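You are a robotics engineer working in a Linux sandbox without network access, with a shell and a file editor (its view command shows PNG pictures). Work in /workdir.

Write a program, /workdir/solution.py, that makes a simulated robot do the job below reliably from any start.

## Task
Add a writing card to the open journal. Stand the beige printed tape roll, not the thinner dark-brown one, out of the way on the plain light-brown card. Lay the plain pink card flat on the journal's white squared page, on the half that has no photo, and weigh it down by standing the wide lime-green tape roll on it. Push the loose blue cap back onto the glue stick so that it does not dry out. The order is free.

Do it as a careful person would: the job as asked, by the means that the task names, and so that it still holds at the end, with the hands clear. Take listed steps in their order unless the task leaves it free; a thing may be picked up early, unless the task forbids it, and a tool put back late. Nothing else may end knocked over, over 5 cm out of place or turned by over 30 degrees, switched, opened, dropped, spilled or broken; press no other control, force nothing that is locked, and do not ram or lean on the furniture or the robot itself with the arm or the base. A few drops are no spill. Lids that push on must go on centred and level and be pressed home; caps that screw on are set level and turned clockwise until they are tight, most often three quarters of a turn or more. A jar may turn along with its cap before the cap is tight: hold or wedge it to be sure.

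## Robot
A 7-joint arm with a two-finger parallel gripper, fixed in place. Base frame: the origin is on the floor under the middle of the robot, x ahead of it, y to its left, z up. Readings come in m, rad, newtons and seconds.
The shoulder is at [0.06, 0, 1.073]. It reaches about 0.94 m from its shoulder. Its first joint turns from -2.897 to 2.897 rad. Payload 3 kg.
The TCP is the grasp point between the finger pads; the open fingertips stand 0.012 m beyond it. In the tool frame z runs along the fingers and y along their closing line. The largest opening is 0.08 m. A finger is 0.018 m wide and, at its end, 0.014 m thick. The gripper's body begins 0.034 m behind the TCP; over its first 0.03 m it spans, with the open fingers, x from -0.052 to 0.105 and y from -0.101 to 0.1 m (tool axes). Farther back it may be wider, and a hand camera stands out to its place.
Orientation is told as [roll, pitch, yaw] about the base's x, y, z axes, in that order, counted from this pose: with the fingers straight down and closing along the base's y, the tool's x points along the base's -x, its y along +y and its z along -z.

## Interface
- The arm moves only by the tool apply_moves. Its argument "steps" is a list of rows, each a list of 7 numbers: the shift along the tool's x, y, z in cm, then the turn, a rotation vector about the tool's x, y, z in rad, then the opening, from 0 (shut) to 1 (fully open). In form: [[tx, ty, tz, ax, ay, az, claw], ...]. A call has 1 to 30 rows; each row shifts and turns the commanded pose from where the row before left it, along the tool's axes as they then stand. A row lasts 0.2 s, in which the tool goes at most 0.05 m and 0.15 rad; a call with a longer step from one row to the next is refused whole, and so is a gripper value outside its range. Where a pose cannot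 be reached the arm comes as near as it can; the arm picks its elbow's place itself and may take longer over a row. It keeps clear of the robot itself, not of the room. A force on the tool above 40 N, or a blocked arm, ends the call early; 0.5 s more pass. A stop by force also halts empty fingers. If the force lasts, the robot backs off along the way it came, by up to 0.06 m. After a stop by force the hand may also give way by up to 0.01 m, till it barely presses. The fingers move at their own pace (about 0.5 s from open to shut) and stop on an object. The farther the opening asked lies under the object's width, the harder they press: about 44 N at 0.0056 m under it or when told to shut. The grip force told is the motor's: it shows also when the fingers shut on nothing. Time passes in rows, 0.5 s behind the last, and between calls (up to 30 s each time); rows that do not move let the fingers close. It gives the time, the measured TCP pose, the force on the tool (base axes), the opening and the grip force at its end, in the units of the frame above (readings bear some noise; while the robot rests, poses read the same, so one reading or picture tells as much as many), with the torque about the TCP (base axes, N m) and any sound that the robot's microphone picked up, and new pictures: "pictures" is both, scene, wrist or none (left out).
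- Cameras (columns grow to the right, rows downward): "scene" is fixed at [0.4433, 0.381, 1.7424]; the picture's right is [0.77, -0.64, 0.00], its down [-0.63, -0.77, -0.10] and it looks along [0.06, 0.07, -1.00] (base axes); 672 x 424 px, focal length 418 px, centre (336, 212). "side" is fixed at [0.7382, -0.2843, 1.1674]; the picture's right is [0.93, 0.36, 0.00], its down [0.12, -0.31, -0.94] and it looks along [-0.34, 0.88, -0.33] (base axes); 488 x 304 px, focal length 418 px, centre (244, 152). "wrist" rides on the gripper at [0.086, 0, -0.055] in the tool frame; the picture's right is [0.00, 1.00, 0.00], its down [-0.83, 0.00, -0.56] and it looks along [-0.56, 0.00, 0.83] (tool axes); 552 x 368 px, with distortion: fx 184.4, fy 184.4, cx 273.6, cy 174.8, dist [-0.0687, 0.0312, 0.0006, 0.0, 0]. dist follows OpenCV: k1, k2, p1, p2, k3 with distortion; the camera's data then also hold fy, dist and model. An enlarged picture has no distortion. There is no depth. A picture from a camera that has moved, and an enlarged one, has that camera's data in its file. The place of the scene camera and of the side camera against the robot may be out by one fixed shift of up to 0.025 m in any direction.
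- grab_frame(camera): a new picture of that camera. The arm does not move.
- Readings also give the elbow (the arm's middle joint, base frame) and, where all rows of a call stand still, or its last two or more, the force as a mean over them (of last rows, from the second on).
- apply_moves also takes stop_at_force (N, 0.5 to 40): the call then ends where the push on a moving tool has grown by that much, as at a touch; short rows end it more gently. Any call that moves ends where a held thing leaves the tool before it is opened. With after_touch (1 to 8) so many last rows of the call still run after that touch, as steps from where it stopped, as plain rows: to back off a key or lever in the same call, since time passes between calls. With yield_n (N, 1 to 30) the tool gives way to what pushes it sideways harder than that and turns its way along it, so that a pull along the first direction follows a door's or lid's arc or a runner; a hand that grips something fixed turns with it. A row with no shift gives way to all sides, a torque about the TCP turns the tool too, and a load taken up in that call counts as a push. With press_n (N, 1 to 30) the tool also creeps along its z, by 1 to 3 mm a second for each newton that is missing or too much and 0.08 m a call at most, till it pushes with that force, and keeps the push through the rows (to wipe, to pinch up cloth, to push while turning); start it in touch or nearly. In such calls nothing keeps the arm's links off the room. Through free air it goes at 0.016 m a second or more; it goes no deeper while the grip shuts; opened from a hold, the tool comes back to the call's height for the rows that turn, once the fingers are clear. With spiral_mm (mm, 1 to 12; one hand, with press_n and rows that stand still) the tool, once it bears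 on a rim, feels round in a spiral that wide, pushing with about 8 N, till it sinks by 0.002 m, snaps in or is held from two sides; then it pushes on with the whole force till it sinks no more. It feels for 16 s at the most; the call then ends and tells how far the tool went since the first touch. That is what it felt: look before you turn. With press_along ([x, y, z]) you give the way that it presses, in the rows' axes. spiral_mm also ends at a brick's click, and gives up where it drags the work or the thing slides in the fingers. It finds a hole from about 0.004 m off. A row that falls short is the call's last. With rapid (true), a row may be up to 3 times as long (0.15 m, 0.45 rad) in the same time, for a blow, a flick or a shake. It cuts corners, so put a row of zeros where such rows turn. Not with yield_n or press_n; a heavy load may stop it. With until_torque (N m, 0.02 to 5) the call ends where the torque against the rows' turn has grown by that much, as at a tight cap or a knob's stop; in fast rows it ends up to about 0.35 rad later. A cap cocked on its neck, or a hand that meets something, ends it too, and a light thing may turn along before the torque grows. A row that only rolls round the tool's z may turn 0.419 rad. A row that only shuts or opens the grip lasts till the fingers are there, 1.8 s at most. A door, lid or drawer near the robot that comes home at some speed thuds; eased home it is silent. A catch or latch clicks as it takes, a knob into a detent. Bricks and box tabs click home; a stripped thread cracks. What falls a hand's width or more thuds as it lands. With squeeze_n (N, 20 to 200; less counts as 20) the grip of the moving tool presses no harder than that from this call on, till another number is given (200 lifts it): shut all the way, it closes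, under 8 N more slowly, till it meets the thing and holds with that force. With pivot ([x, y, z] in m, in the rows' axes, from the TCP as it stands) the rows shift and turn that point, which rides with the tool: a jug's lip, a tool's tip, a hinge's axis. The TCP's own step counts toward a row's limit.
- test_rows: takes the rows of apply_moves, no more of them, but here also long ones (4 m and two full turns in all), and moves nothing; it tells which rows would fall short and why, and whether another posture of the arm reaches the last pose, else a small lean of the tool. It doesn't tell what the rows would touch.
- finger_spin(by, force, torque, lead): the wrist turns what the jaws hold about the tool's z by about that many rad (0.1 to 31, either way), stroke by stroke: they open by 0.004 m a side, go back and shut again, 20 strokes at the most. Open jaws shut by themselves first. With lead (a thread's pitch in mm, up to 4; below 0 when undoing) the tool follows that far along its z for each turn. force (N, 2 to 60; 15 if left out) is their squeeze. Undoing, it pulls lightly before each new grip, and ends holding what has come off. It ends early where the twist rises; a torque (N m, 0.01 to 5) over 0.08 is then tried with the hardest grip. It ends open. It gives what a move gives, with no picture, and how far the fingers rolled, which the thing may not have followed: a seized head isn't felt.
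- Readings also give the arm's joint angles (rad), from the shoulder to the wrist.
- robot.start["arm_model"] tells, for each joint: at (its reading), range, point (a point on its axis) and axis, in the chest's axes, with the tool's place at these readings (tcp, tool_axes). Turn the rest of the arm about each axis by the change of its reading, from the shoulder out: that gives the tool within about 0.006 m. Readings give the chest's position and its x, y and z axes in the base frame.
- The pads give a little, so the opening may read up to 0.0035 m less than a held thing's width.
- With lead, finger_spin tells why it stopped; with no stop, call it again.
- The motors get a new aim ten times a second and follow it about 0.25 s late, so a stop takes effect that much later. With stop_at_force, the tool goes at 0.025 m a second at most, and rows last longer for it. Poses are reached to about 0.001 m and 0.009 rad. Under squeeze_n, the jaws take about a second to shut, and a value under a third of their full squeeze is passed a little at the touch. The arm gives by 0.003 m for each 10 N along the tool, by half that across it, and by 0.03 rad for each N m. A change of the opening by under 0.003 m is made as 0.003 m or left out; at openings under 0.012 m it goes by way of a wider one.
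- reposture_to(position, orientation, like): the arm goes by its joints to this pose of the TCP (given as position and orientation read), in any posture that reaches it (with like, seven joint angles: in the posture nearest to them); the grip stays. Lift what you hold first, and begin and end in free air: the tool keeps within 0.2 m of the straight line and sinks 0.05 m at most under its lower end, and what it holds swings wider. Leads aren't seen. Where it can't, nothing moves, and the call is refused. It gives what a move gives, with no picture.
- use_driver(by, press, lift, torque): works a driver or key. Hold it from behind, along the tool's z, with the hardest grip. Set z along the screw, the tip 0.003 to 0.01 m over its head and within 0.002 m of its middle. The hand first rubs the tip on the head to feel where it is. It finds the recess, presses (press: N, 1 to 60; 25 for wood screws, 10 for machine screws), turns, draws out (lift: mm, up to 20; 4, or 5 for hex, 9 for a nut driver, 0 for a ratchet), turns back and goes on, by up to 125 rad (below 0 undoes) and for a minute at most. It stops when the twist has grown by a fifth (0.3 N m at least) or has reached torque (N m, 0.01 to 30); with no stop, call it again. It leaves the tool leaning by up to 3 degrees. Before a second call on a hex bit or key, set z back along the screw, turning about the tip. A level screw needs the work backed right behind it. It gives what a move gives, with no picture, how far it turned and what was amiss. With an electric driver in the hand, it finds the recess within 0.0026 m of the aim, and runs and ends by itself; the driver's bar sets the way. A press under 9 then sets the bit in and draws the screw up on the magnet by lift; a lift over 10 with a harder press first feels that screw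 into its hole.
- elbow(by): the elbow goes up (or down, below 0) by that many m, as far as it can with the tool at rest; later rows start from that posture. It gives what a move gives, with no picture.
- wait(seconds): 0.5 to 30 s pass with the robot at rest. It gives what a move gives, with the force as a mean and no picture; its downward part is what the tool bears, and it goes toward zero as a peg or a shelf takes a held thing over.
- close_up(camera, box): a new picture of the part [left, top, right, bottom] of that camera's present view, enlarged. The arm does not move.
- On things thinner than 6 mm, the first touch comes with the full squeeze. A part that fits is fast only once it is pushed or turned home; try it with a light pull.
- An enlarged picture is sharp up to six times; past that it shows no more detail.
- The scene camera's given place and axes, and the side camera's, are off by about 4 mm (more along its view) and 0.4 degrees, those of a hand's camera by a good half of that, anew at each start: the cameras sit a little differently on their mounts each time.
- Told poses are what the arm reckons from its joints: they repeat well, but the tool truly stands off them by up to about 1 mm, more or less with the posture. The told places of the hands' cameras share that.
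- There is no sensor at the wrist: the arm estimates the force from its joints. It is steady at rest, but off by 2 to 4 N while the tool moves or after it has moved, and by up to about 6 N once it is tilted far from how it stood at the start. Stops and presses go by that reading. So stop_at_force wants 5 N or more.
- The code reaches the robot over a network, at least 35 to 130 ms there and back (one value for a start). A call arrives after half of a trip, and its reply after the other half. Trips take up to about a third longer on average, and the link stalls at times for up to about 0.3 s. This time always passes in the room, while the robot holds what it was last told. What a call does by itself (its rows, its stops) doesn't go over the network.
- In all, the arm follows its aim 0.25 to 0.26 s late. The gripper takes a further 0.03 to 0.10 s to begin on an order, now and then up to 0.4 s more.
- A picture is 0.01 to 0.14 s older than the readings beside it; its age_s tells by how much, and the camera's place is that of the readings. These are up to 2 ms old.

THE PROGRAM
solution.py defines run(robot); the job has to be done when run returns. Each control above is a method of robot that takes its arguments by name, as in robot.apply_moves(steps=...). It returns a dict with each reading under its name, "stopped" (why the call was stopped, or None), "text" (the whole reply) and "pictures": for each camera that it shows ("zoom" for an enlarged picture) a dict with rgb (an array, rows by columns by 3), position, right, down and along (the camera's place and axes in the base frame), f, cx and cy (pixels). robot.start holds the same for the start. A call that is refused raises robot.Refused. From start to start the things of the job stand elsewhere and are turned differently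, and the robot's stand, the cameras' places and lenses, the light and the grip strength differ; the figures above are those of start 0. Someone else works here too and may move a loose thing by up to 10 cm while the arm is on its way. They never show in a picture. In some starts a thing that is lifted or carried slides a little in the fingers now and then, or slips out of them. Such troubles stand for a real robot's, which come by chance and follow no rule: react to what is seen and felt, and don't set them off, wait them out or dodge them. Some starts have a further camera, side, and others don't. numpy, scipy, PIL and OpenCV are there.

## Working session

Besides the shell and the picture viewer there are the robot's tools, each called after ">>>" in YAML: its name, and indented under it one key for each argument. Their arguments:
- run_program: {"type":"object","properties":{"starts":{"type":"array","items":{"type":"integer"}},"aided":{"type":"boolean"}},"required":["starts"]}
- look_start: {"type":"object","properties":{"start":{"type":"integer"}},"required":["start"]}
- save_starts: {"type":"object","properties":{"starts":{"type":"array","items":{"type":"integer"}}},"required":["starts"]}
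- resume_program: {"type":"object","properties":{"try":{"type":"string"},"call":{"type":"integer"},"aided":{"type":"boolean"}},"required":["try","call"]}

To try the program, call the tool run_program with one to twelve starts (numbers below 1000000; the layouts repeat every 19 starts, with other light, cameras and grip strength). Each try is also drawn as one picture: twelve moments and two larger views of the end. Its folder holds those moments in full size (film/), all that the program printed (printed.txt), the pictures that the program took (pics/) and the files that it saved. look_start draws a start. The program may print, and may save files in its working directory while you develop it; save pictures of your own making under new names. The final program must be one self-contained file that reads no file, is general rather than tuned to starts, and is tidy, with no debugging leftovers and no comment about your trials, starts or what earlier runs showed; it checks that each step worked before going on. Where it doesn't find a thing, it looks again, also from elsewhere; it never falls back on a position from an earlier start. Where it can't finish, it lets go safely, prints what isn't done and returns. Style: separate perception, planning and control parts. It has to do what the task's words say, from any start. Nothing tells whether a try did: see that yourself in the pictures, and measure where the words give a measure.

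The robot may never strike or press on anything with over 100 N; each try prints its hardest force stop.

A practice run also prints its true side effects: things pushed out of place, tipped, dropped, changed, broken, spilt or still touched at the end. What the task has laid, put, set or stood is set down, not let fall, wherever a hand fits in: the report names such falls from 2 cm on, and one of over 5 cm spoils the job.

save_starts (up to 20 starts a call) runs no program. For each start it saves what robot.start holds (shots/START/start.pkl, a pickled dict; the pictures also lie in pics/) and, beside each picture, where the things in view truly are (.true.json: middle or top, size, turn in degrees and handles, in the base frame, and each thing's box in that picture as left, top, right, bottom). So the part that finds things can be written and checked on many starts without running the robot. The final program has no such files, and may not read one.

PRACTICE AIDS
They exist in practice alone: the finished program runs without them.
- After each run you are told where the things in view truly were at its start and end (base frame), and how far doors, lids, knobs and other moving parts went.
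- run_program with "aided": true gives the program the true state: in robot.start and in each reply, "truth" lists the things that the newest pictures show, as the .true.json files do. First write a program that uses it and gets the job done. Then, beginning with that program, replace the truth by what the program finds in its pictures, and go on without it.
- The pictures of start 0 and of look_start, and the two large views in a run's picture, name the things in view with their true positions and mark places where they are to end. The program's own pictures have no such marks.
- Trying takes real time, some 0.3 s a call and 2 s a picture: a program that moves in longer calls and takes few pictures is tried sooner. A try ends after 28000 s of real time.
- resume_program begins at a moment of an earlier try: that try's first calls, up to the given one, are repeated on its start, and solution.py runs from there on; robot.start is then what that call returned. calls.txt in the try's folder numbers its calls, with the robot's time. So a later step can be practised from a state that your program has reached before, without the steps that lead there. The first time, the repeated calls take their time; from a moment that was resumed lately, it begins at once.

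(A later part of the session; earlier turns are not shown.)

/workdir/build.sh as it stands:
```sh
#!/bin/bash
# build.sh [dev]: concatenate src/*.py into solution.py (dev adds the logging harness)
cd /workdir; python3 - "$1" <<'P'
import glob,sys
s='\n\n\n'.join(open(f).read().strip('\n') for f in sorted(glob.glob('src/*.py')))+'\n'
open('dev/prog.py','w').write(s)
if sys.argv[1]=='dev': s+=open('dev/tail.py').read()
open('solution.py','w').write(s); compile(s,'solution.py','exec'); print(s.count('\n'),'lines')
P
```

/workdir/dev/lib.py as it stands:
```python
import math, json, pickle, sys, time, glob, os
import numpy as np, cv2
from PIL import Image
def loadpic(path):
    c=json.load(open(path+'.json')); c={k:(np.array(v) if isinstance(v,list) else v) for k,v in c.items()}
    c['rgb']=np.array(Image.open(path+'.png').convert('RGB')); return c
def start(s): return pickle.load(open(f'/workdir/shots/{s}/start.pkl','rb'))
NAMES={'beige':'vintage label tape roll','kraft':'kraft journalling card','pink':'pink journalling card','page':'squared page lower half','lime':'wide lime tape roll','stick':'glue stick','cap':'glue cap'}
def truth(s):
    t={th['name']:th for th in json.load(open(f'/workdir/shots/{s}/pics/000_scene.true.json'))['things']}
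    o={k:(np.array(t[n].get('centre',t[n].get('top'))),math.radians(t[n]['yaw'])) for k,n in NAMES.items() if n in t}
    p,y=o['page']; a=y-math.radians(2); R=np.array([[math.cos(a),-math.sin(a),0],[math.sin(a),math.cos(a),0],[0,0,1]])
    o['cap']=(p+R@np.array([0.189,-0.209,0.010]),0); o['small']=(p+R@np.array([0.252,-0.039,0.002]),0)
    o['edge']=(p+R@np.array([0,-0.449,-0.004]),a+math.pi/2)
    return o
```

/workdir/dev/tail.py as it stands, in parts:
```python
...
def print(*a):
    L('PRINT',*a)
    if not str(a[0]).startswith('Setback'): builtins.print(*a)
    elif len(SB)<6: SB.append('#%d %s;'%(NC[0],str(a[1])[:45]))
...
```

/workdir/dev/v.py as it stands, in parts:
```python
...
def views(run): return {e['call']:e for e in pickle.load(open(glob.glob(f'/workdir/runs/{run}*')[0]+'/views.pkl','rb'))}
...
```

```bash
cd /workdir && cat src/40_observer.py
```

```text
# ---------------------------------------------------------------- looking about

Look = namedtuple("Look", "size height sure")   # a thing's radius and middle height; the score that confirms it
LOOKS = {"pink card": Look(0.064, 0, 0.2), "brown card": Look(0.064, 0, 0.2), "page": Look(0.13, 0, 0.25),
         "beige roll": Look(0.03, 0.012, 0.25), "lime roll": Look(0.035, 0.016, 0.25), "cap": Look(0.02, 0.014, 0.4),
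         "glue stick": Look(0.04, 0.04, 0.3), "capped stick": Look(0.045, 0.046, 0.3)}
HEADROOM = 0.11                         # over the desk, the hand travels above all that stands within reach
REACH = 0.93


class Observer:
    """Points the cameras at things, and remembers where each was last seen."""

    def __init__(self, arm):
        self.arm, self.model = arm, arm.model
        self.pictures = arm.robot.start["pictures"]
        self.lens, self.lens_pose = View(self.pictures["wrist"]), arm.pose
        self.camera_error = np.zeros(3)         # of the wrist camera's told place, in the tool's axes
        self.desk = DESK_HEIGHT
        self.edge = find_desk_edge(View(self.pictures["scene"]), self.desk)
        self.places = {}

    def on_desk(self, points):
        return ((points - self.edge.point) @ self.edge.inward > -0.04) \
            & (np.linalg.norm((points - self.model.shoulder)[..., :2], axis=-1) < REACH)

    def ground(self, point):
        """The point below this one on the desk, or on the journal."""
        page = self.places.get("page")
        local = page and ((point - page.position) @ turn(page.yaw * UP))[:2]
        on_journal = page and np.all((local > JOURNAL[0]) & (local < JOURNAL[1]))
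        return at_height(point, self.desk + (PAGE_HEIGHT if on_journal else 0))

    def hover(self, pose):
        self.arm.travel(pose, self.desk + HEADROOM)

    def wrist_view(self, target=None, radius=0.0, held=None):
        """A picture from the hand, enlarged round a target if one is given."""
        pose, box, size = self.arm.pose, None, np.array([self.lens.width, self.lens.height])
        if target is not None:
            local = (ball(target, radius) - pose.position) @ pose.axes
            pixels = np.clip(self.lens.project(self.lens_pose.position + local @ self.lens_pose.axes.T), 0, size)
            extent = size * max(np.max(np.ptp(pixels, axis=0) / size), 1 / 6)
            if extent[0] < 0.9 * size[0]:
                corner = np.clip((pixels.min(0) + pixels.max(0) - extent) / 2, 0, size - extent)
                box = [int(value) for value in (*corner, *(corner + extent))]
        return View(self.arm.picture("wrist", box), pose.axes @ self.camera_error,
                    hand_blockers(pose, self.arm.width, held))

    def recognise(self, view, name, near, radius, expected=None):
        """The thing's exact place in a close view, or None. Where it is expected, its outline alone will do."""
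        fits = []
        if expected:
            sighting, share = refine(view, name, expected)
            if share > 0.7:
                return sighting
            fits.append((share if share > 0.5 else 0, sighting))
        ground = at_height(near, self.desk) if name == "page" else self.ground(near)
        for rough in find_shape(view, SHAPES[name], ground, radius, self.on_desk):
            away = heading(bearing(rough.position - view.origin))
            for shift in (0.0, -0.005, 0.005):
                if rough.score > LOOKS[name].sure and all(share < 0.7 for share, _ in fits):
                    fits.append(refine(view, name, rough._replace(position=rough.position + shift * away))[::-1])
        share, sighting = max(fits, key=lambda fit: fit[0], default=(0, None))
        return sighting if share > 0.3 else None

    def glance(self, name, near=None, radius=0.02, held=None):
        """Look for a thing near a place, by default its last one, without moving; None if it is not there."""
        expected = self.places[name] if near is None else None
        near = expected.position if expected else near
        view = self.wrist_view(near + LOOKS[name].height * UP, LOOKS[name].size + radius + 0.015, held)
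        sighting = self.recognise(view, name, near, radius, expected)
        if sighting:
            self.places[name] = sighting
        return sighting

    def inspect(self, name, guess):
        """Go and look for a thing from above a place, and follow it if it lies off to one side."""
        for _ in range(3):
            pose = self.model.viewpoint(at_height(guess, self.desk), 0.15)
            if pose is None:
                return None
            self.hover(pose)
            sighting = self.glance(name, guess, 0.035) or self.glance(name, guess, 0.13)
            if sighting is None or gap(sighting.position, guess) < 0.03:
                return sighting
            guess = sighting.position
        return None

    def wide_views(self, name):
        """Pictures of the whole desk: from the fixed cameras, then from the hand at one lookout after another."""
        fixed = [camera for camera in ("scene", "side") if camera in self.pictures]
        if name.endswith("stick"):
            fixed.reverse()
        if name not in self.places:
            yield from (View(self.pictures[camera]) for camera in fixed)
        yield from (View(self.arm.picture(camera)) for camera in fixed)
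        page = self.places.get("page")
        middle = self.model.azimuth(page.position) if page else bearing(self.edge.inward)
        for offset in (0.0, -0.6, 0.6, -1.2, 1.2):
            if self.on_desk(self.model.shoulder + 0.8 * heading(middle + offset)):
                self.hover(self.model.from_polar([0.46, middle + offset, self.desk + 0.22, 0, 0, -0.15]))
                yield self.wrist_view(at_height(self.model.shoulder + 0.62 * heading(middle + offset), self.desk), 0.2)
                yield View(self.arm.picture("scene"))

    def guesses(self, name):
        if name in self.places:
            yield self.places[name].position
        for view in self.wide_views(name):
            for sighting in find_shape(view, SHAPES[name], at_height(self.model.shoulder, self.desk), REACH,
                                       self.on_desk, 2):
                if sighting.score > 0.6 * LOOKS[name].sure:
                    yield sighting.position

    def locate(self, name):
        """Look at a thing from close by; if it is not where it was, search the desk for it."""
        tried = []
        for guess in self.guesses(name):
            if all(gap(guess, other) > 0.06 for other in tried):
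                tried.append(guess)
                sighting = self.inspect(name, guess)
                if sighting:
                    return sighting
        self.places.pop(name, None)
        raise Setback(f"the {name} is nowhere to be seen")

    def measure_edge(self, near):
        """Take a close look at the desk's edge beside a place."""
        inside = (near - self.edge.point) @ self.edge.inward
        for depth in (0.13, 0.17):
            pose = self.model.viewpoint(at_height(near + (depth - inside) * self.edge.inward, self.desk), 0.2)
            if pose is None:
                continue
            self.hover(pose)
            edge = self.edge._replace(point=at_height(self.edge.point, self.desk))
            edge, share = fit_desk_edge(self.wrist_view(), edge, near, 0.2)
            if share > 0.35:
                self.edge = edge
                return
        raise Setback("the desk's edge is not to be made out")

    def clutter_map(self):
        """A function that rates points from 0, bare desk as the hand now sees it, to 1."""
        view = self.wrist_view()
        covered = view.clear * (1 - np.maximum(view.colour("desk"), cv2.dilate(view.colour("pink"), np.ones((5, 5)))))
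        return lambda points: view.read(covered, view.project(points)) \
            * ((points - self.edge.point) @ self.edge.inward > 0.01)

    def calibrate_camera(self, name):
        """Find how far the wrist camera sits off its told place, from a card seen with the hand twisted three ways."""
        card = self.locate(name)
        equations, measured = [], []
        for twist in (-1.5, 0.05, 1.6):
            self.hover(Pose(card.position + 0.14 * UP, leaning(self.model.azimuth(card.position) + twist)))
            view = self.wrist_view(card.position, 0.1)
            seen = self.recognise(view, name, card.position, 0.02)
            if seen is None:
                raise Setback(f"the {name} has moved")
            measured.append(fit_card(view, seen, view.red, free_height=True)[0].position)
            equations.append(np.hstack([np.eye(2), -self.arm.pose.axes[:2, :2]]))
        equations, targets = np.vstack(equations), np.array(measured)[:, :2].ravel()
        solution = np.linalg.lstsq(equations, targets, rcond=None)[0]
        if np.abs(equations @ solution - targets).max() > 0.001 or np.abs(solution[2:]).max() > 0.012:
            raise Setback(f"the {name} has moved")
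        self.camera_error[:2] += solution[2:]
        self.desk = np.mean(measured, 0)[2]
        self.places[name] = card._replace(position=at_height(solution, self.desk))

    def correct_height(self, felt):
        """The desk was felt at this height; what the wrist camera made of it was off by the difference."""
        self.camera_error[2] -= felt - self.desk
        self.places = {name: s._replace(position=s.position + (felt - self.desk) * UP) for name, s in self.places.items()}
        self.edge = self.edge._replace(point=at_height(self.edge.point, felt))
        self.desk = felt
```

```bash
cd /workdir && cat src/50_job.py; cat dev/tail.py; cat dev/ed.py
```

```text
# ---------------------------------------------------------------- the job

Goal = namedtuple("Goal", "words is_done do needs")
Hold = namedtuple("Hold", "height opening squeeze")     # the TCP over the thing's foot; the opening to take it with
HOLDS = {"beige roll": Hold(0.019, 0.08, 30), "lime roll": Hold(0.025, 0.08, 30), "cap": Hold(0.02, 0.055, 40)}
CARRY_HEIGHT = 0.03                     # of a carried thing over the desk, where nothing is in its way
ATTEMPTS = 5


class Job:
    def __init__(self, robot):
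        self.arm = Arm(robot)
        self.eye = Observer(self.arm)
        self.model = self.arm.model
        self.put_back = None            # sets down what is in the hand
        self.lime_home = None
        self.bad_grips = {name: [] for name in HOLDS}
        self.bad_grabs = []

    def run(self):
        beige = Goal("stand the beige tape roll on the light-brown card",
                     lambda: self.stands_on_card("beige roll", "brown card"),
                     lambda: self.stand_on_card("beige roll", "brown card"), None)
        card = Goal("lay the pink card on the free half of the page", self.card_is_laid, self.lay_card, None)
        lime = Goal("stand the lime tape roll on the pink card",
                    lambda: self.stands_on_card("lime roll", "pink card"),
                    lambda: self.stand_on_card("lime roll", "pink card"), card)
        cap = Goal("push the cap onto the glue stick", self.stick_is_capped, self.cap_stick, None)
        undone = goals = [beige, card, lime, cap]
        self.prepare()
        for _ in range(3):
            failed = []
            for goal in undone:
                if goal.needs in failed or not self.attempt(lambda: self.achieve(goal)):
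                    failed.append(goal)
            undone = [goal for goal in goals if not self.attempt(goal.is_done, 2)]
            if not undone:
                break
        self.attempt(self.stand_clear, 2)
        for goal in undone:
            print("Not done:", goal.words)
        if not undone:
            print("All done.")

    def attempt(self, action, attempts=ATTEMPTS):
        """What the action returns; after a setback the hand is freed and the action is tried again."""
        for _ in range(attempts):
            try:
                return action()
            except Setback as setback:
                print("Setback:", setback)
                self.recover()
        return None

    @staticmethod
    def achieve(goal):
        if not goal.is_done():
            goal.do()
            if not goal.is_done():
                raise Setback(f"the try to {goal.words} did not work out")
        return True

    def recover(self):
        """Set down what the hand holds, in its place or else right below, and lift the hand clear."""
        for step in (self.put_back, self.lower_load):
            if self.arm.holding:
                self.try_once(step)
        self.try_once(lambda: self.arm.open(max(self.arm.opening, min(self.arm.width + 0.01, MAX_OPENING), 0.04)))
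        self.try_once(self.stand_clear)

    @staticmethod
    def try_once(action):
        try:
            action()
        except Setback as setback:
            print("Setback:", setback)

    def lower_load(self):
        self.arm.feel(Pose(at_height(self.arm.pose.position, self.eye.desk + FINGERTIP), self.arm.pose.axes))

    def stand_clear(self):
        pose = self.arm.pose
        rise = self.eye.desk + HEADROOM + 0.03 + depth_below(pose.axes, hand_boxes(MAX_OPENING)) - pose.position[2]
        if rise > 0:
            self.arm.shift(rise * UP, step=0.02)

    def obstacles(self, *without):
        return obstacle_points(self.eye.places, without)

    def mind_stick(self, *places):
        """The glue stick is easily knocked over: before low work near it, see that it still stands where it did."""
        for name in ("glue stick", "capped stick"):
            stick = self.eye.places.get(name)
            if stick and any(gap(stick.position, place.position) < 0.3 for place in places):
                self.try_once(lambda: self.eye.locate(name))

    # -- getting ready

    def prepare(self):
        self.attempt(lambda: self.eye.calibrate_camera("pink card"))
        for name in ("brown card", "page", "beige roll", "lime roll", "cap", "glue stick"):
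            self.attempt(lambda: self.eye.locate(name), 1)
        self.attempt(self.feel_desk)

    def feel_desk(self):
        card = self.eye.locate("pink card")
        descent = plan_descent(self.model, card.position + FINGERTIP * UP, 0.0, 0.03, self.obstacles("pink card"))
        if descent is None:
            raise Setback("the hand has no room to touch the desk")
        self.arm.opening = 0.03
        self.eye.hover(raised(descent[1], 0.05))
        self.touch(descent[1], 0.012)
        self.eye.correct_height(self.arm.pose.position[2] - FINGERTIP)
        self.stand_clear()

    def touch(self, pose, doubt):
        """Bring the fingertips lightly down on a surface, whose height is known within a doubt."""
        self.arm.approach(raised(pose, doubt))
        if not self.arm.feel(raised(pose, -doubt), step=0.001):
            raise Setback("the fingers met no ground")

    # -- standing things

    def plan_move(self, name, target, *around_target):
        """Poses to take a cylinder and to stand it on a point."""
        hold, source = HOLDS[name], self.eye.places[name].position
        flat = ("page", "pink card", "brown card")
        return plan_transfer(self.model, source + hold.height * UP, target + hold.height * UP, hold.opening,
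                             self.obstacles(name, *flat), self.obstacles(name, *flat, *around_target),
                             self.bad_grips[name])

    def take(self, name, pose):
        """Grip a standing cylinder, looking at it from above and again from between the fingers."""
        hold, cylinder = HOLDS[name], CYLINDERS[name]
        self.arm.opening = hold.opening
        self.eye.hover(raised(pose, cylinder.height + 0.015))
        try:
            for _ in range(2):
                seen = self.eye.glance(name)
                if seen is None or gap(seen.position, pose.position) > 0.006:
                    raise Setback(f"the {name} has moved")
                pose = Pose(seen.position + hold.height * UP, pose.axes)
                self.arm.approach(pose)
            self.arm.shut(hold.squeeze)
            if abs(self.arm.width - 2 * cylinder.radius) > 0.004:
                self.arm.open(hold.opening)
                raise Setback(f"the fingers missed the {name}")
        except Setback:
            self.bad_grips[name].append(pose.axes)
            raise
        self.put_back = lambda: self.set_down(name, pose)

    def carry(self, name, pose):
        """Bring the held cylinder over a pose, as low as is free."""
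        hold, cylinder = HOLDS[name], CYLINDERS[name]
        reach = cylinder.radius + 0.01
        boxes = hand_boxes(2 * cylinder.radius) + [((-reach, -reach, -0.01), (reach, reach, hold.height))]
        lowest = max(self.eye.desk + CARRY_HEIGHT + hold.height, pose.position[2] + 0.02)
        poses = plan_carry(self.model, self.arm.pose, pose, boxes, self.obstacles(name), lowest)
        self.arm.go(poses[0], step=0.015)
        self.arm.go(*poses[1:])
        if self.arm.width < 2 * cylinder.radius - 0.008:
            self.arm.holding = False
            raise Setback(f"the {name} slipped out of the fingers")

    def set_down(self, name, pose):
        if gap(self.arm.pose.position, pose.position) > 0.015:
            self.carry(name, pose)
        self.arm.go(Pose(at_height(pose.position, self.arm.pose.position[2]), pose.axes))
        if not (self.arm.feel(raised(pose, 0.004)) or self.arm.feel(raised(pose, -0.012), step=0.001)):
            raise Setback(f"the {name} met no ground")
        self.arm.open(HOLDS[name].opening)
        self.eye.places[name] = Sighting(pose.position - HOLDS[name].height * UP, 0.0, 0.0)
        self.arm.shift(0.04 * UP, step=0.015)

    def stand_on_card(self, name, card_name):
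        card = self.eye.locate(card_name)
        self.mind_stick(card, self.eye.places[name])
        roll = self.eye.locate(name)
        if name == "lime roll" and self.lime_home is None:
            self.lime_home = roll.position
        take, put = self.plan_move(name, card.position)
        self.take(name, take)
        self.carry(name, put)
        seen = self.eye.glance(card_name, held=CYLINDERS[name])
        if seen is None or gap(seen.position, card.position) > 0.012:
            raise Setback(f"the {card_name} has moved")
        self.set_down(name, Pose(seen.position + HOLDS[name].height * UP, put.axes))

    def stands_on_card(self, name, card_name):
        roll = self.eye.locate(name)
        card = self.eye.places.get(card_name)
        if card is None or gap(card.position, roll.position) > 0.03:
            return False
        card = self.eye.glance(card_name) or self.eye.locate(card_name)
        offset = np.abs((roll.position - card.position) @ turn(card.yaw * UP))[:2]
        return bool(np.all(offset + CYLINDERS[name].radius < [CARD_LENGTH / 2, CARD_WIDTH / 2]))

    # -- the pink card

    def card_is_laid(self):
        card = self.eye.locate("pink card")
        page = self.eye.places.get("page")
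        if page and gap(card.position, page.position) < 0.05:
            page = self.eye.glance("page") or page
        return page is not None and lies_at(card, card_place(page), 0.01)

    def lay_card(self):
        page = self.eye.locate("page")
        beige, lime = (self.eye.places.get(name) for name in ("beige roll", "lime roll"))
        if beige and gap(beige.position, page.position) < 0.09:
            raise Setback("the beige roll is still on the page")
        if self.lime_home is not None and lime and gap(lime.position, page.position) < 0.09:
            self.eye.locate("lime roll")
            take, put = self.plan_move("lime roll", self.lime_home)
            self.take("lime roll", take)
            self.set_down("lime roll", put)
        if gap(self.eye.places["pink card"].position, page.position) > 0.05:
            self.put_card_down(*self.pinch_card(self.bring_card_to_edge()))
        goal = card_place(self.eye.places["page"])
        self.slide_card([goal], lambda card: lies_at(card, goal, 0.006) or gap(card.position, goal.position) > 0.06,
                        "page")

    def slide_card(self, goals, outcome, *under):
        """Slide the card towards one of the goals, stroke by stroke, till outcome(card) has something to return."""
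        edge = self.eye.edge
        card = self.eye.locate("pink card")
        for _ in range(15):
            result = outcome(card)
            if result:
                return result
            obstacles = self.obstacles("pink card", *under)
            clutter = (lambda points: np.zeros(1)) if under else self.eye.clutter_map()
            strokes = plan_slide(self.model, card, goals, edge, obstacles, clutter) \
                or plan_slide(self.model, card, roomy_goals(card, edge, obstacles), edge, obstacles, clutter)
            if strokes is None:
                raise Setback("there is no free way to slide the pink card")
            self.stroke_card(strokes[0])
            card = self.eye.glance("pink card") or self.eye.locate("pink card")
        raise Setback("the pink card does not follow the fingers")

    def stroke_card(self, stroke):
        first, last = stroke_poses(stroke)
        self.arm.opening = stroke.grip.opening
        self.eye.hover(raised(first, 0.035))
        seen = self.eye.glance("pink card")
        if seen and gap(seen.position, stroke.start) < 0.005:
            self.touch(first, 0.006)
            self.arm.rub(last)
            done = np.clip(gap(self.arm.pose.position, first.position) / gap(last.position, first.position), 0, 1)
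            place = stroke.start + done * (stroke.end - stroke.start)
            self.eye.places["pink card"] = Sighting(place[:3], place[3], 0.0)
        self.stand_clear()

    def bring_card_to_edge(self):
        """Slide the card till one end overhangs the desk where the hand can get at it."""
        card = self.eye.places["pink card"]
        nearest = min(edge_goals(self.model, self.eye.edge, self.bad_grabs), default=card,
                      key=lambda goal: gap(goal.position, card.position))
        self.mind_stick(card, nearest)
        self.eye.measure_edge(nearest.position)
        edge = self.eye.edge
        return self.slide_card(edge_goals(self.model, edge, self.bad_grabs),
                               lambda card: overhangs(card, edge) and plan_grab(self.model, edge, card.position, self.bad_grabs))

    def pinch_card(self, grab):
        """Take the overhanging card by its faces and lift it; returns the hand's side and the card's free length."""
        arm, edge = self.arm, self.eye.edge
        card = self.eye.places["pink card"]
        yaw = bearing(edge.inward) + wrap(card.yaw - bearing(edge.inward), math.pi)
        forward, axes = heading(yaw), pitched(yaw, 0, grab.side)
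        length = ((card.position - edge.point) @ edge.inward + 0.009 + FINGERTIP) + CARD_LENGTH / 2
        pinch = Pose(card.position + (CARD_LENGTH / 2 - length) * forward + 0.0005 * UP, axes)
        before = Pose(pinch.position - 0.05 * forward, axes)
        arm.opening = 0.04
        self.eye.hover(Pose(before.position + 0.22 * UP, leaning(self.model.azimuth(before.position))))
        try:
            arm.reposture(raised(before, 0.22), grab.joints)
            arm.go(raised(before, 0.07))
            seen = self.eye.glance("pink card")
            if seen and gap(seen.position, card.position) < 0.005:
                arm.go(before, step=0.02)
                arm.approach(pinch)
                arm.shut(40)
        except Setback:
            self.bad_grabs.append(card.position)
            arm.go(Pose(at_height(before.position, arm.pose.position[2]), arm.pose.axes), step=0.01)
            raise
        if not arm.holding:
            raise Setback("the pink card has moved")
        self.put_back = lambda: self.put_card_down(grab.side, length)
        arm.go(raised(pinch, 0.02), step=0.007)
        arm.go(Pose(pinch.position + 0.045 * UP + 0.02 * forward, pitched(yaw, 0.25, grab.side)),
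               Pose(pinch.position + 0.095 * UP + 0.03 * forward, pitched(yaw, LAY_PITCH, grab.side)), step=0.015)
        if self.eye.glance("pink card", card.position):
            arm.holding = False
            raise Setback("the fingers missed the pink card")
        return grab.side, length

    def put_card_down(self, side, length):
        arm, page = self.arm, self.eye.places["page"]
        boxes = hand_boxes(0) + [((-CARD_WIDTH / 2, 0, 0), (CARD_WIDTH / 2, 0, length))]
        for _ in range(3):
            place = card_place(page)
            poses = plan_lay(place, side, length)
            route = plan_carry(self.model, arm.pose, poses[0], boxes, self.obstacles("pink card"),
                               poses[0].position[2] + CARRY_HEIGHT)
            arm.go(route[0], step=0.015)
            arm.go(*route[1:])
            page = self.eye.glance("page", radius=0.11) or page
            if lies_at(card_place(page), place, 0.008):
                break
        arm.feel(poses[0])
        arm.open(MAX_OPENING, 6)
        arm.go(*poses[1:], step=0.003, turn_step=0.04)
        self.eye.places["pink card"] = place
        arm.shift(0.04 * UP, step=0.015)

    # -- the glue stick

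    def stick_is_capped(self):
        stick = self.eye.places.get("capped stick")
        return bool(stick and self.eye.inspect("capped stick", stick.position))

    def cap_stick(self):
        arm, eye = self.arm, self.eye
        stick = eye.locate("glue stick")
        eye.locate("cap")
        eye.places.pop("capped stick", None)
        take, put = self.plan_move("cap", stick.position + STICK_SHOULDER * UP, "glue stick")
        self.take("cap", take)
        self.carry("cap", raised(put, 0.015))
        for _ in range(4):
            home = self.centre_cap(raised(put, 0.028))
            arm.feel(raised(home, -0.003), step=0.0015)
            if arm.pose.position[2] < home.position[2] + 0.005:
                break
            arm.shift(0.015 * UP, step=0.005)
        else:
            raise Setback("the cap catches on the stick's tip")
        arm.press_home()
        arm.open(HOLDS["cap"].opening)
        eye.places["capped stick"] = eye.places.pop("glue stick")
        del eye.places["cap"]
        arm.shift(0.04 * UP, step=0.01)

    def centre_cap(self, pose):
        """Bring the held cap exactly over the stick; returns the pose at which it will be home."""
        arm, eye = self.arm, self.eye
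        arm.go(pose, step=0.01)
        level = turn(bearing(pose.axes[:, 1]) * UP - math.pi / 2 * UP)
        for _ in range(6):
            cap, share = fit_cap(eye.wrist_view(arm.pose.position - 0.008 * UP, 0.03),
                                 Pose(arm.pose.position - HOLDS["cap"].height * UP, level), held=True)
            stick = eye.glance("glue stick", held=Cylinder(0.008, 0.02))
            if stick is None or share < 0.3:
                raise Setback("the cap and the glue stick are not to be seen together")
            miss = stick.position + STICK_SHOULDER * UP - cap.position
            if math.hypot(*miss[:2]) < 0.0012:
                return Pose(arm.pose.position + miss, pose.axes)
            arm.go(Pose(arm.pose.position + miss * [1, 1, 0], pose.axes), step=0.005)
        raise Setback("the cap does not come to rest over the glue stick")


def run(robot):
    Job(robot).run()


# ======== dev harness (not part of the final program)
import json, pickle, time, traceback, builtins
TN={'beige roll':'vintage label tape roll','brown card':'kraft journalling card','pink card':'pink journalling card','page':'squared page lower half','lime roll':'wide lime tape roll','glue stick':'glue stick','capped stick':'glue stick','cap':'glue cap'}
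LOG=open('log.txt','w'); TRUTH={}; VIEWS=[]
def L(*a): LOG.write(' '.join(str(x) for x in a)+'\n'); LOG.flush()
np.set_printoptions(precision=4,suppress=True,linewidth=200)
SB=[]; JOB=[]
def print(*a):
    L('PRINT',*a)
    if not str(a[0]).startswith('Setback'): builtins.print(*a)
    elif len(SB)<6: SB.append('#%d %s;'%(NC[0],str(a[1])[:45]))
_ji=Job.__init__
NOSIDE=True
def ji(self,robot):
    JOB.append(self); _ji(self,robot)
    if NOSIDE: self.eye.pictures={k:v for k,v in self.eye.pictures.items() if k!='side'}
Job.__init__=ji
_call=Arm.call; NC=[0]
def call(self,control,**kw):
    r=_call(self,control,**kw); NC[0]+=1
    for th in r.get('truth') or []:
        if th['name'] in TN.values():
            o=TRUTH.get(th['name']); c=th.get('centre',th.get('top'))
            if o and (np.linalg.norm(np.subtract(c,o.get('centre',o.get('top'))))>0.0025 or abs(th.get('tilt',0)-o.get('tilt',0))>1): L('   TRUE',th['name'][:9],c,th['yaw'],th.get('tilt'))
            TRUTH[th['name']]=th
    if 'position' in r: L('  #%d'%NC[0],control[:5],len(kw.get('steps',[])),{k:v for k,v in kw.items() if k in('press_n','stop_at_force','squeeze_n')} or '','t',r['clock'],r['position'],'F',r['contact_force'],'w',r['grip_width'],(r['stopped'] or '')[:100])
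    else: VIEWS.append(dict(call=NC[0],pic=list(r['pictures'].values())[0],pose=tuple(self.pose),width=self.width,truth=dict(TRUTH)))
    return r
Arm.call=call
_rec=Observer.recognise
def recognise(self,view,name,near,radius,expected=None):
    s=_rec(self,view,name,near,radius,expected); t=TRUTH.get(TN[name]); VIEWS[-1].update(name=name,near=near,radius=radius,error=self.camera_error.copy())
    if s is None:
        f=find_shape(view,SHAPES[name],self.ground(near),radius,self.on_desk); L('  #%d'%NC[0],'SEE',name,'None r',radius,f and round(f[0].score,2))
    else: L('  #%d'%NC[0],'SEE',name,s.position,round(math.degrees(s.yaw),1),'score %.2f'%s.score,'' if not t else 'err %s'%((s.position-t.get('centre',t.get('top')))[:2]*1000).round(1))
    return s
Observer.recognise=recognise
def traced(cls,n,show=None):
    f=getattr(cls,n)
    def g(self,*a,**k):
        L(n,*[x for x in a if isinstance(x,str)]); r=f(self,*a,**k)
        if show: L('  ->',show(self,r))
        return r
    setattr(cls,n,g)
for n in 'take carry set_down slide_card pinch_card put_card_down cap_stick recover'.split(): traced(Job,n)
traced(Job,'plan_move',lambda s,r:[s.model.to_polar(p).round(2) for p in r]); traced(Job,'centre_cap',lambda s,r:r.position)
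traced(Observer,'locate'); traced(Observer,'calibrate_camera',lambda s,r:(s.camera_error,s.desk)); traced(Observer,'correct_height',lambda s,r:(s.camera_error,s.desk))
traced(Observer,'measure_edge',lambda s,r:(s.edge.point@s.edge.inward,math.degrees(bearing(s.edge.inward))))
_fc=fit_cap
def fit_cap(view,frame,held=False):
    f,sh=_fc(view,frame,held)
    if held:
        t=TRUTH.get('glue cap'); L('  held cap',(f.position-frame.position)@frame.axes*1000,'tilt %.1f share %.2f'%(math.degrees(turn_between(frame.axes,f.axes)[1]),sh),t and ('err',(f.position+0.014*f.axes[:,2]-t['centre'])*1000,t['tilt']))
    return f,sh
_ps=plan_slide
def plan_slide(model,*a):
    t0=time.process_time(); s=_ps(model,*a); s and L('  slide',len(s),s[0].start,s[0].end,np.round(s[0].grip,2),round(time.process_time()-t0,1)); return s
_run=run
def run(robot):
    t0=time.time()
    try: _run(robot)
    except Exception: L(traceback.format_exc()); builtins.print(traceback.format_exc()[-600:])
    P=JOB[0].eye.places
    try:
        R=turn(P['page'].yaw*UP); f=lambda a,b:((P[a].position-P[b].position)@R*1000)[:2].round(1)
        builtins.print('card',f('pink card','page'),round(math.degrees(wrap(P['pink card'].yaw-P['page'].yaw,math.pi))),'lime',f('lime roll','pink card'),'beige',f('beige roll','brown card'),'|',*SB)
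    except KeyError: builtins.print(*SB)
    L('real',time.time()-t0,'cpu',time.process_time()); pickle.dump(VIEWS,open('views.pkl','wb'))
def sub(p,old,new):
    p='/workdir/'+p; s=open(p).read(); assert s.count(old)==1,(p,old[:60],s.count(old)); open(p,'w').write(s.replace(old,new))
def between(p,a,b,new):
    p='/workdir/'+p; s=open(p).read(); i=s.index(a); j=s.index(b,i) if b else len(s); open(p,'w').write(s[:i]+new+s[j:])
H,P,L,C,O,J='src/00_head.py','src/10_percept.py','src/20_plan.py','src/30_control.py','src/40_observer.py','src/50_job.py'
```

```bash
cd /workdir && ./build.sh dev && ls runs | tail -20 && cat dev/v.py && cat dev/o.py && cat dev/r.py
```

```text
1609 lines
026_start201
026_start202
026_start204
026_start205
026_start206
026_start207
026_start208
027_start203
027_start209
027_start210
027_start211
027_start212
027_start213
027_start214
027_start215
027_start216
027_start217
027_start218
027_start219
028_start216
"""v.py run calls... : show the views of a run; with -c colour maps"""
from lib import *
from prog import *
def views(run): return {e['call']:e for e in pickle.load(open(glob.glob(f'/workdir/runs/{run}*')[0]+'/views.pkl','rb'))}
def mk(e,held=None): 
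    P=Pose(*e['pose']); return View(e['pic'],P.axes@e.get('error',np.zeros(3)),hand_blockers(P,e['width'],held))
if __name__=='__main__':
    a=sys.argv[1:]; cols=[x[2:] for x in a if x.startswith('-c')]; a=[x for x in a if not x.startswith('-c')]
    V=views(a[0]); ims=[]
    for c in a[1:]:
        e=V[int(c)]; im=cv2.resize(e['pic']['rgb'],(480,320),interpolation=cv2.INTER_AREA); cv2.putText(im,c+' '+e.get('name',''),(3,14),0,0.5,(255,255,0),1); ims.append(im)
        for k in cols:
            v=mk(e); ch=[v.colour(n)*(0.4+0.6*v.clear) for n in k.split(',')]; ch+=[0*ch[0]]*(3-len(ch)); ims.append(cv2.resize((np.dstack(ch)*255).astype(np.uint8),(480,320)))
    n=4 if len(ims)>3 else len(ims)
    while len(ims)%n: ims.append(0*ims[0])
    Image.fromarray(np.vstack([np.hstack(ims[i:i+n]) for i in range(0,len(ims),n)])).save('/workdir/view/out.png')
"""o.py run:call[:name]... : overlay of the outline fit on the fitted image"""
import prog
from v import *
_f=prog.fit_outline; OUT=[]
def f(view,outline,*a,**k):
    n,sh=_f(view,outline,*a,**k); P=outline(n); px=view.project(np.vstack([p.points for p in P]))
    c=(px.min(0)+px.max(0))/2; r=np.ptp(px,axis=0).max()*0.62; K=400/(2*r); M=np.float32([[K,0,200-K*c[0]],[0,K,200-K*c[1]]])
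    g=cv2.warpAffine(P[0].image,M,(400,400)); g=np.dstack([cv2.normalize(g,None,0,255,cv2.NORM_MINMAX).astype(np.uint8)]*3)
    for im in (cv2.warpAffine(view.rgb,M,(400,400)),g):
        im=im.copy()
        for p in P:
            e,_,w=find_edges(view,p,a[1][-1])
            for q,m,ww in zip(e,view.project(p.points),w):
                cv2.circle(im,tuple(np.rint((m-c)*K+200).astype(int)),1,(255,0,0),-1)
                if ww>0.3: cv2.circle(im,tuple(np.rint((q-c)*K+200).astype(int)),1,(0,255,0),-1)
        cv2.putText(im,'%.2f'%sh,(3,14),0,0.5,(255,255,0),1); OUT.append(im)
    return n,sh
prog.fit_outline=f
for a in sys.argv[1:]:
    run,c,*nm=a.split(':'); e=views(run)[int(c)]; v=mk(e); name=nm[0] if nm else e['name']
    if name=='held':
        P=Pose(*e['pose']); print(fit_cap(v,Pose(P.position-0.02*UP,turn((bearing(P.axes[:,1])-math.pi/2)*UP)),True)[1]); continue
    z=e['near'][2] if e['near'][2]>0.74 else 0.75
    s=find_shape(v,SHAPES[name],at_height(e['near'],z),e['radius'])[0]; refine(v,name,s)
while len(OUT)%4: OUT.append(0*OUT[0])
Image.fromarray(np.vstack([np.hstack(OUT[i:i+4]) for i in range(0,len(OUT),4)])).save('/workdir/view/out.png')
"""r.py 'names' runs... : redo recognition on logged views; prints score, share, error"""
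from v import *
TN={'beige roll':'vintage label tape roll','brown card':'kraft journalling card','pink card':'pink journalling card','page':'squared page lower half','lime roll':'wide lime tape roll','glue stick':'glue stick','capped stick':'glue stick','cap':'glue cap'}
np.set_printoptions(precision=1,suppress=True,linewidth=190)
names=sys.argv[1].split(',')
for run in sys.argv[2:]:
    V=views(run)
    for name in names:
        out=[]
        for c,e in V.items():
            if e.get('name')!=name or len(out)>=12: continue
            v=mk(e); t=e['truth'].get(TN[name]); z=t.get('foot_top_z',[.75])[0] if t else .75
            f=find_shape(v,SHAPES[name],at_height(e['near'],z),e['radius'])
            if not f: out.append('%d none'%c); continue
            s,sh=refine(v,name,f[0]); out.append('%d %.2f %.2f %s'%(c,f[0].score,sh,(s.position-t.get('centre',t.get('top')))[:2]*1000 if t else '?'))
        print(run,name,' | '.join(out))
```

```bash
cd /workdir && grep -v '^  #[0-9]* apply' runs/027_start212/log.txt | head -70; ls runs/027_start212
```

```text
calibrate_camera pink card
locate pink card
  #2 SEE pink card [0.4045 0.2688 0.75  ] 49.9 score 1.00 err [-0.5  0.8]
  #4 SEE pink card [0.4064 0.2685 0.75  ] 50.0 score 1.00 err [1.4 0.5]
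  #6 SEE pink card [0.4045 0.2687 0.75  ] 49.9 score 1.00 err [-0.5  0.7]
  #8 SEE pink card [0.404  0.2664 0.75  ] 50.0 score 1.00 err [-1.  -1.6]
  -> (array([ 0.0003, -0.0016,  0.    ]), np.float64(0.749275268097942))
locate brown card
  #10 SEE brown card [0.302  0.3933 0.7493] 149.1 score 1.00 err [ 0.  -0.7]
locate page
  #12 SEE page [0.6499 0.4788 0.7493] 46.7 score 0.58 err [-0.1 -1.2]
locate beige roll
  #14 SEE beige roll [0.631  0.5044 0.7533] -141.8 score 0.83 err [ 0.  -0.6]
locate lime roll
  #16 SEE lime roll [0.4877 0.6867 0.7493] -122.9 score 0.91 err [ 0.7 -0.3]
locate cap
  #18 SEE cap [0.6364 0.1976 0.7493] -161.4 score 0.80 err [ 0.4 -0.4]
locate glue stick
PRINT Setback: the glue stick is nowhere to be seen
recover
locate pink card
  #34 SEE pink card [0.4054 0.2673 0.7493] 50.0 score 1.00 err [ 0.4 -0.7]
   TRUE pink jour [0.443, 0.18, 0.75] 136.0 0
correct_height
  -> (array([ 0.0003, -0.0016, -0.0006]), np.float64(0.7499))
locate beige roll
  #42 SEE beige roll [0.6307 0.5045 0.7539] -137.3 score 0.29 err [-0.3 -0.5]
locate brown card
  #44 SEE brown card [0.3021 0.3933 0.7499] 149.1 score 1.00 err [ 0.1 -0.7]
locate beige roll
  #46 SEE beige roll [0.6308 0.5044 0.7539] -137.1 score 0.96 err [-0.2 -0.6]
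plan_move beige roll
  -> [array([ 0.76,  0.72,  0.77,  0.  ,  0.  , -0.  ]), array([ 0.46,  1.02,  0.77,  0.  ,  0.  , -0.  ])]
take beige roll
  #49 SEE beige roll [0.6306 0.5038 0.7539] -137.1 score 0.96 err [-0.4 -1.2]
  #51 SEE beige roll [0.6314 0.5045 0.7539] -137.1 score 0.96 err [ 0.4 -0.5]
carry beige roll
   TRUE vintage l [0.631, 0.504, 0.792] -54.0 0
   TRUE vintage l [0.302, 0.393, 0.793] -37.0 0
  #56 SEE brown card [0.3026 0.3931 0.7499] 149.1 score 1.00 err [ 0.6 -0.9]
set_down beige roll
   TRUE vintage l [0.302, 0.392, 0.767] -37.0 0
   TRUE vintage l [0.303, 0.393, 0.763] -37.0 0
locate beige roll
  #65 SEE beige roll [0.3026 0.3921 0.7499] -119.9 score 0.52 err [ 0.6 -0.9]
  #66 SEE brown card [0.302  0.3932 0.7499] 149.1 score 1.00 err [ 0.  -0.8]
locate pink card
  #68 SEE pink card None r 0.035 []
  #69 SEE pink card [0.4432 0.1787 0.7499] 45.6 score 1.00 err [ 0.2 -1.3]
  #71 SEE pink card [0.4436 0.1786 0.7499] 45.6 score 1.00 err [ 0.6 -1.4]
locate page
  #73 SEE page [0.6497 0.4792 0.7499] 46.7 score 0.69 err [-0.3 -0.8]
measure_edge
  -> (np.float64(0.351328631233434), 44.82053391114355)
slide_card
locate pink card
  #77 SEE pink card [0.4434 0.1786 0.7499] 45.6 score 1.00 err [ 0.4 -1.4]
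  slide 4 [0.4434 0.1786 0.7499 0.7957] [0.4669 0.129  0.7499 0.7923] [ 4.71 -0.17  0.06 12.  ] 0.7
  #81 SEE pink card [0.4434 0.1788 0.7499] 45.5 score 1.00 err [ 0.4 -1.2]
   TRUE pink jour [0.468, 0.131, 0.75] 135.0 0
  #87 SEE pink card [0.4676 0.1303 0.7499] 45.1 score 0.00 err [-0.4 -0.7]
  slide 3 [0.4676 0.1303 0.7499 0.788 ] [0.4909 0.0803 0.7499 0.7861] [ 4.71 -0.17  0.06 12.  ] 0.3
  #91 SEE pink card [0.4676 0.1302 0.7499] 45.1 score 0.00 err [-0.4 -0.8]
   TRUE pink jour [0.491, 0.081, 0.75] 135.0 0
  #97 SEE pink card [0.4912 0.0804 0.7499] 44.7 score 0.00 err [ 0.2 -0.6]
  slide 2 [0.4912 0.0804 0.7499 0.7803] [0.5143 0.0303 0.7499 0.7813] [ 4.71 -0.17  0.06 12.  ] 0.1
  #101 SEE pink card [0.4909 0.08   0.7499] 44.7 score 0.00 err [-0.1 -1. ]
   TRUE pink jour [0.515, 0.031, 0.75] 135.0 0
  #107 SEE pink card [0.5142 0.03   0.7499] 44.9 score 0.00 err [-0.8 -1. ]
  slide 1 [0.5142 0.03   0.7499 0.7832] [ 0.5375 -0.0197  0.7499  0.7823] [ 4.71 -0.17  0.06 12.  ] 0.0
calls.txt
film
film.png
log.txt
pics
printed.txt
solution.py
views.pkl
```

```bash
cd /workdir/dev && python3 - <<'E'
from v import *
V=views('027_start212'); print([(c,e.get('name'),e['pic']['rgb'].shape) for c,e in V.items() if 17<c<36])
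E
python3 v.py 027_start212 19 21 22 24 25 27 28 30 31 32 2>&1 | tail -3; ls ../runs/027_start212/pics | head -30
```

```text
[(18, 'cap', (372, 552, 3)), (19, None, (424, 672, 3)), (21, None, (372, 552, 3)), (22, None, (424, 672, 3)), (24, None, (372, 552, 3)), (25, None, (424, 672, 3)), (27, None, (372, 552, 3)), (28, None, (424, 672, 3)), (30, None, (372, 552, 3)), (31, None, (424, 672, 3)), (34, 'pink card', (372, 552, 3))]
    e=V[int(c)]; im=cv2.resize(e['pic']['rgb'],(480,320),interpolation=cv2.INTER_AREA); cv2.putText(im,c+' '+e.get('name',''),(3,14),0,0.5,(255,255,0),1); ims.append(im)
      ~^^^^^^^^
KeyError: 32
000_scene.json
000_scene.png
000_side.json
000_side.png
000_wrist.json
000_wrist.png
002_zoom.json
002_zoom.png
005_zoom.json
005_zoom.png
007_zoom.json
007_zoom.png
010_zoom.json
010_zoom.png
012_zoom.json
012_zoom.png
015_zoom.json
015_zoom.png
017_zoom.json
017_zoom.png
019_zoom.json
019_zoom.png
022_zoom.json
022_zoom.png
023_scene.json
023_scene.png
025_zoom.json
025_zoom.png
026_scene.json
026_scene.png
```

```bash
cd /workdir/dev && python3 v.py 027_start212 19 21 22 24 25 27 28 30 2>&1 | tail -3
```

```text
(no output)
```

View /workdir/view/out.png

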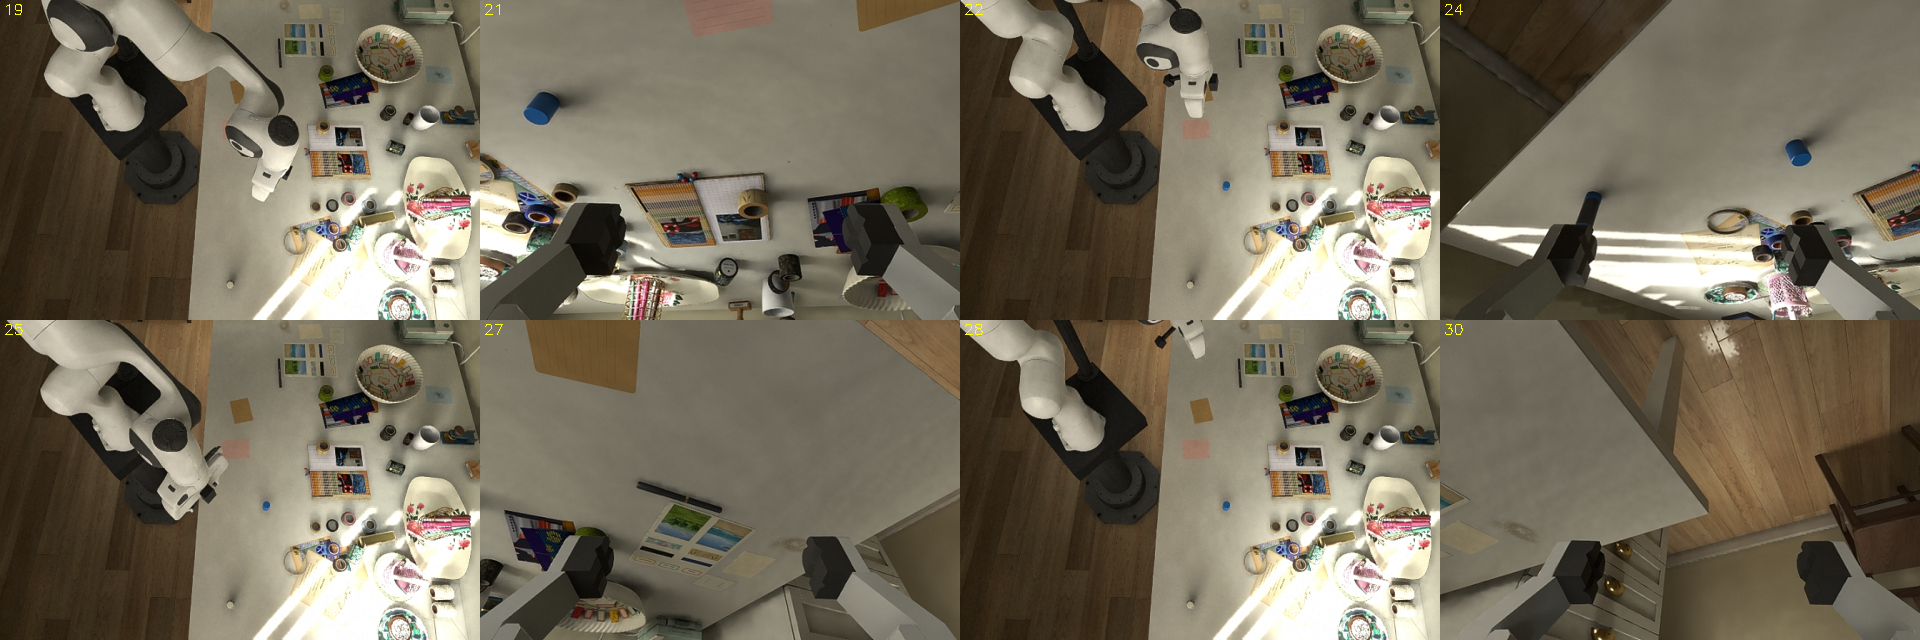

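```bash
cd /workdir && grep -v '^  #[0-9]* apply' runs/027_start218/log.txt | awk '/#15[0-9]/{f=1} f' | head -70; cd dev; python3 v.py 027_start218 166 194 -cpink 2>&1 | tail -3
```

```text
  #151 SEE lime roll [0.4159 0.759  0.7504] -117.0 score 0.94 err [-1.1  1. ]
locate pink card
  #153 SEE pink card [0.5803 0.5516 0.7544] 45.3 score 1.00 err [ 0.3 -0.4]
locate lime roll
  #155 SEE lime roll [0.4166 0.759  0.7504] -116.6 score 0.95 err [-0.4  1. ]
plan_move lime roll
  -> [array([ 0.84,  1.13,  0.78,  3.  , -0.06, -0.4 ]), array([ 0.76,  0.81,  0.78, -1.5 ,  0.4 ,  0.03])]
take lime roll
  #158 SEE lime roll [0.4175 0.7582 0.7504] 53.6 score 0.68 err [0.5 0.2]
  #160 SEE lime roll [0.4167 0.7581 0.7504] 54.1 score 0.77 err [-0.3  0.1]
carry lime roll
   TRUE wide lime [0.417, 0.758, 0.816] 112.0 1
   TRUE wide lime [0.538, 0.625, 0.817] -76.0 32
   TRUE wide lime [0.58, 0.55, 0.816] -164.0 1
  #166 SEE pink card None r 0.02 0.2
PRINT Setback: the pink card has moved
recover
set_down lime roll
carry lime roll
   TRUE wide lime [0.477, 0.701, 0.818] 28.0 31
   TRUE wide lime [0.418, 0.759, 0.817] 112.0 1
   TRUE wide lime [0.418, 0.758, 0.771] 112.0 1
   TRUE wide lime [0.418, 0.758, 0.766] 112.0 1
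locate lime roll
  #179 SEE lime roll [0.4171 0.7588 0.7504] -116.4 score 0.94 err [0.1 0.8]
locate pink card
  #181 SEE pink card [0.5808 0.5515 0.7544] 45.3 score 1.00 err [ 0.8 -0.5]
locate lime roll
  #183 SEE lime roll [0.4172 0.7599 0.7504] -115.9 score 0.94 err [0.2 1.9]
plan_move lime roll
  -> [array([ 0.84,  1.13,  0.78,  3.  , -0.06, -0.4 ]), array([ 0.76,  0.81,  0.78, -1.5 ,  0.4 ,  0.03])]
take lime roll
  #186 SEE lime roll [0.418  0.7587 0.7504] 54.1 score 0.68 err [1.  0.7]
  #188 SEE lime roll [0.4174 0.7583 0.7504] 54.6 score 0.75 err [0.4 0.3]
carry lime roll
   TRUE wide lime [0.418, 0.757, 0.815] 112.0 1
   TRUE wide lime [0.54, 0.627, 0.818] -75.0 32
   TRUE wide lime [0.582, 0.552, 0.817] -163.0 1
  #194 SEE pink card None r 0.02 0.2
PRINT Setback: the pink card has moved
recover
set_down lime roll
carry lime roll
   TRUE wide lime [0.478, 0.702, 0.818] 28.0 31
   TRUE wide lime [0.419, 0.759, 0.816] 112.0 1
   TRUE wide lime [0.417, 0.757, 0.816] 113.0 1
   TRUE wide lime [0.418, 0.759, 0.771] 113.0 1
   TRUE wide lime [0.418, 0.758, 0.766] 112.0 1
locate lime roll
  #207 SEE lime roll [0.4182 0.7592 0.7504] -116.1 score 0.94 err [0.2 1.2]
locate pink card
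  #209 SEE pink card [0.5807 0.5514 0.7544] 45.2 score 1.00 err [ 0.7 -0.6]
locate lime roll
  #211 SEE lime roll [0.4174 0.7592 0.7504] -117.0 score 0.94 err [-0.6  1.2]
plan_move lime roll
  -> [array([ 0.84,  1.13,  0.78,  3.  , -0.06, -0.4 ]), array([ 0.76,  0.81,  0.78, -1.5 ,  0.4 ,  0.03])]
take lime roll
  #214 SEE lime roll [0.4187 0.7586 0.7504] 53.7 score 0.68 err [0.7 0.6]
  #216 SEE lime roll [0.4178 0.7586 0.7504] 54.2 score 0.73 err [-0.2  0.6]
carry lime roll
   TRUE wide lime [0.418, 0.758, 0.817] 112.0 1
   TRUE wide lime [0.54, 0.626, 0.82] -75.0 32
   TRUE wide lime [0.581, 0.552, 0.818] -164.0 1
  #222 SEE pink card None r 0.02 0.19
PRINT Setback: the pink card has moved
recover
set_down lime roll
carry lime roll
   TRUE wide lime [0.477, 0.7, 0.819] 28.0 32
   TRUE wide lime [0.419, 0.759, 0.817] 112.0 0
```

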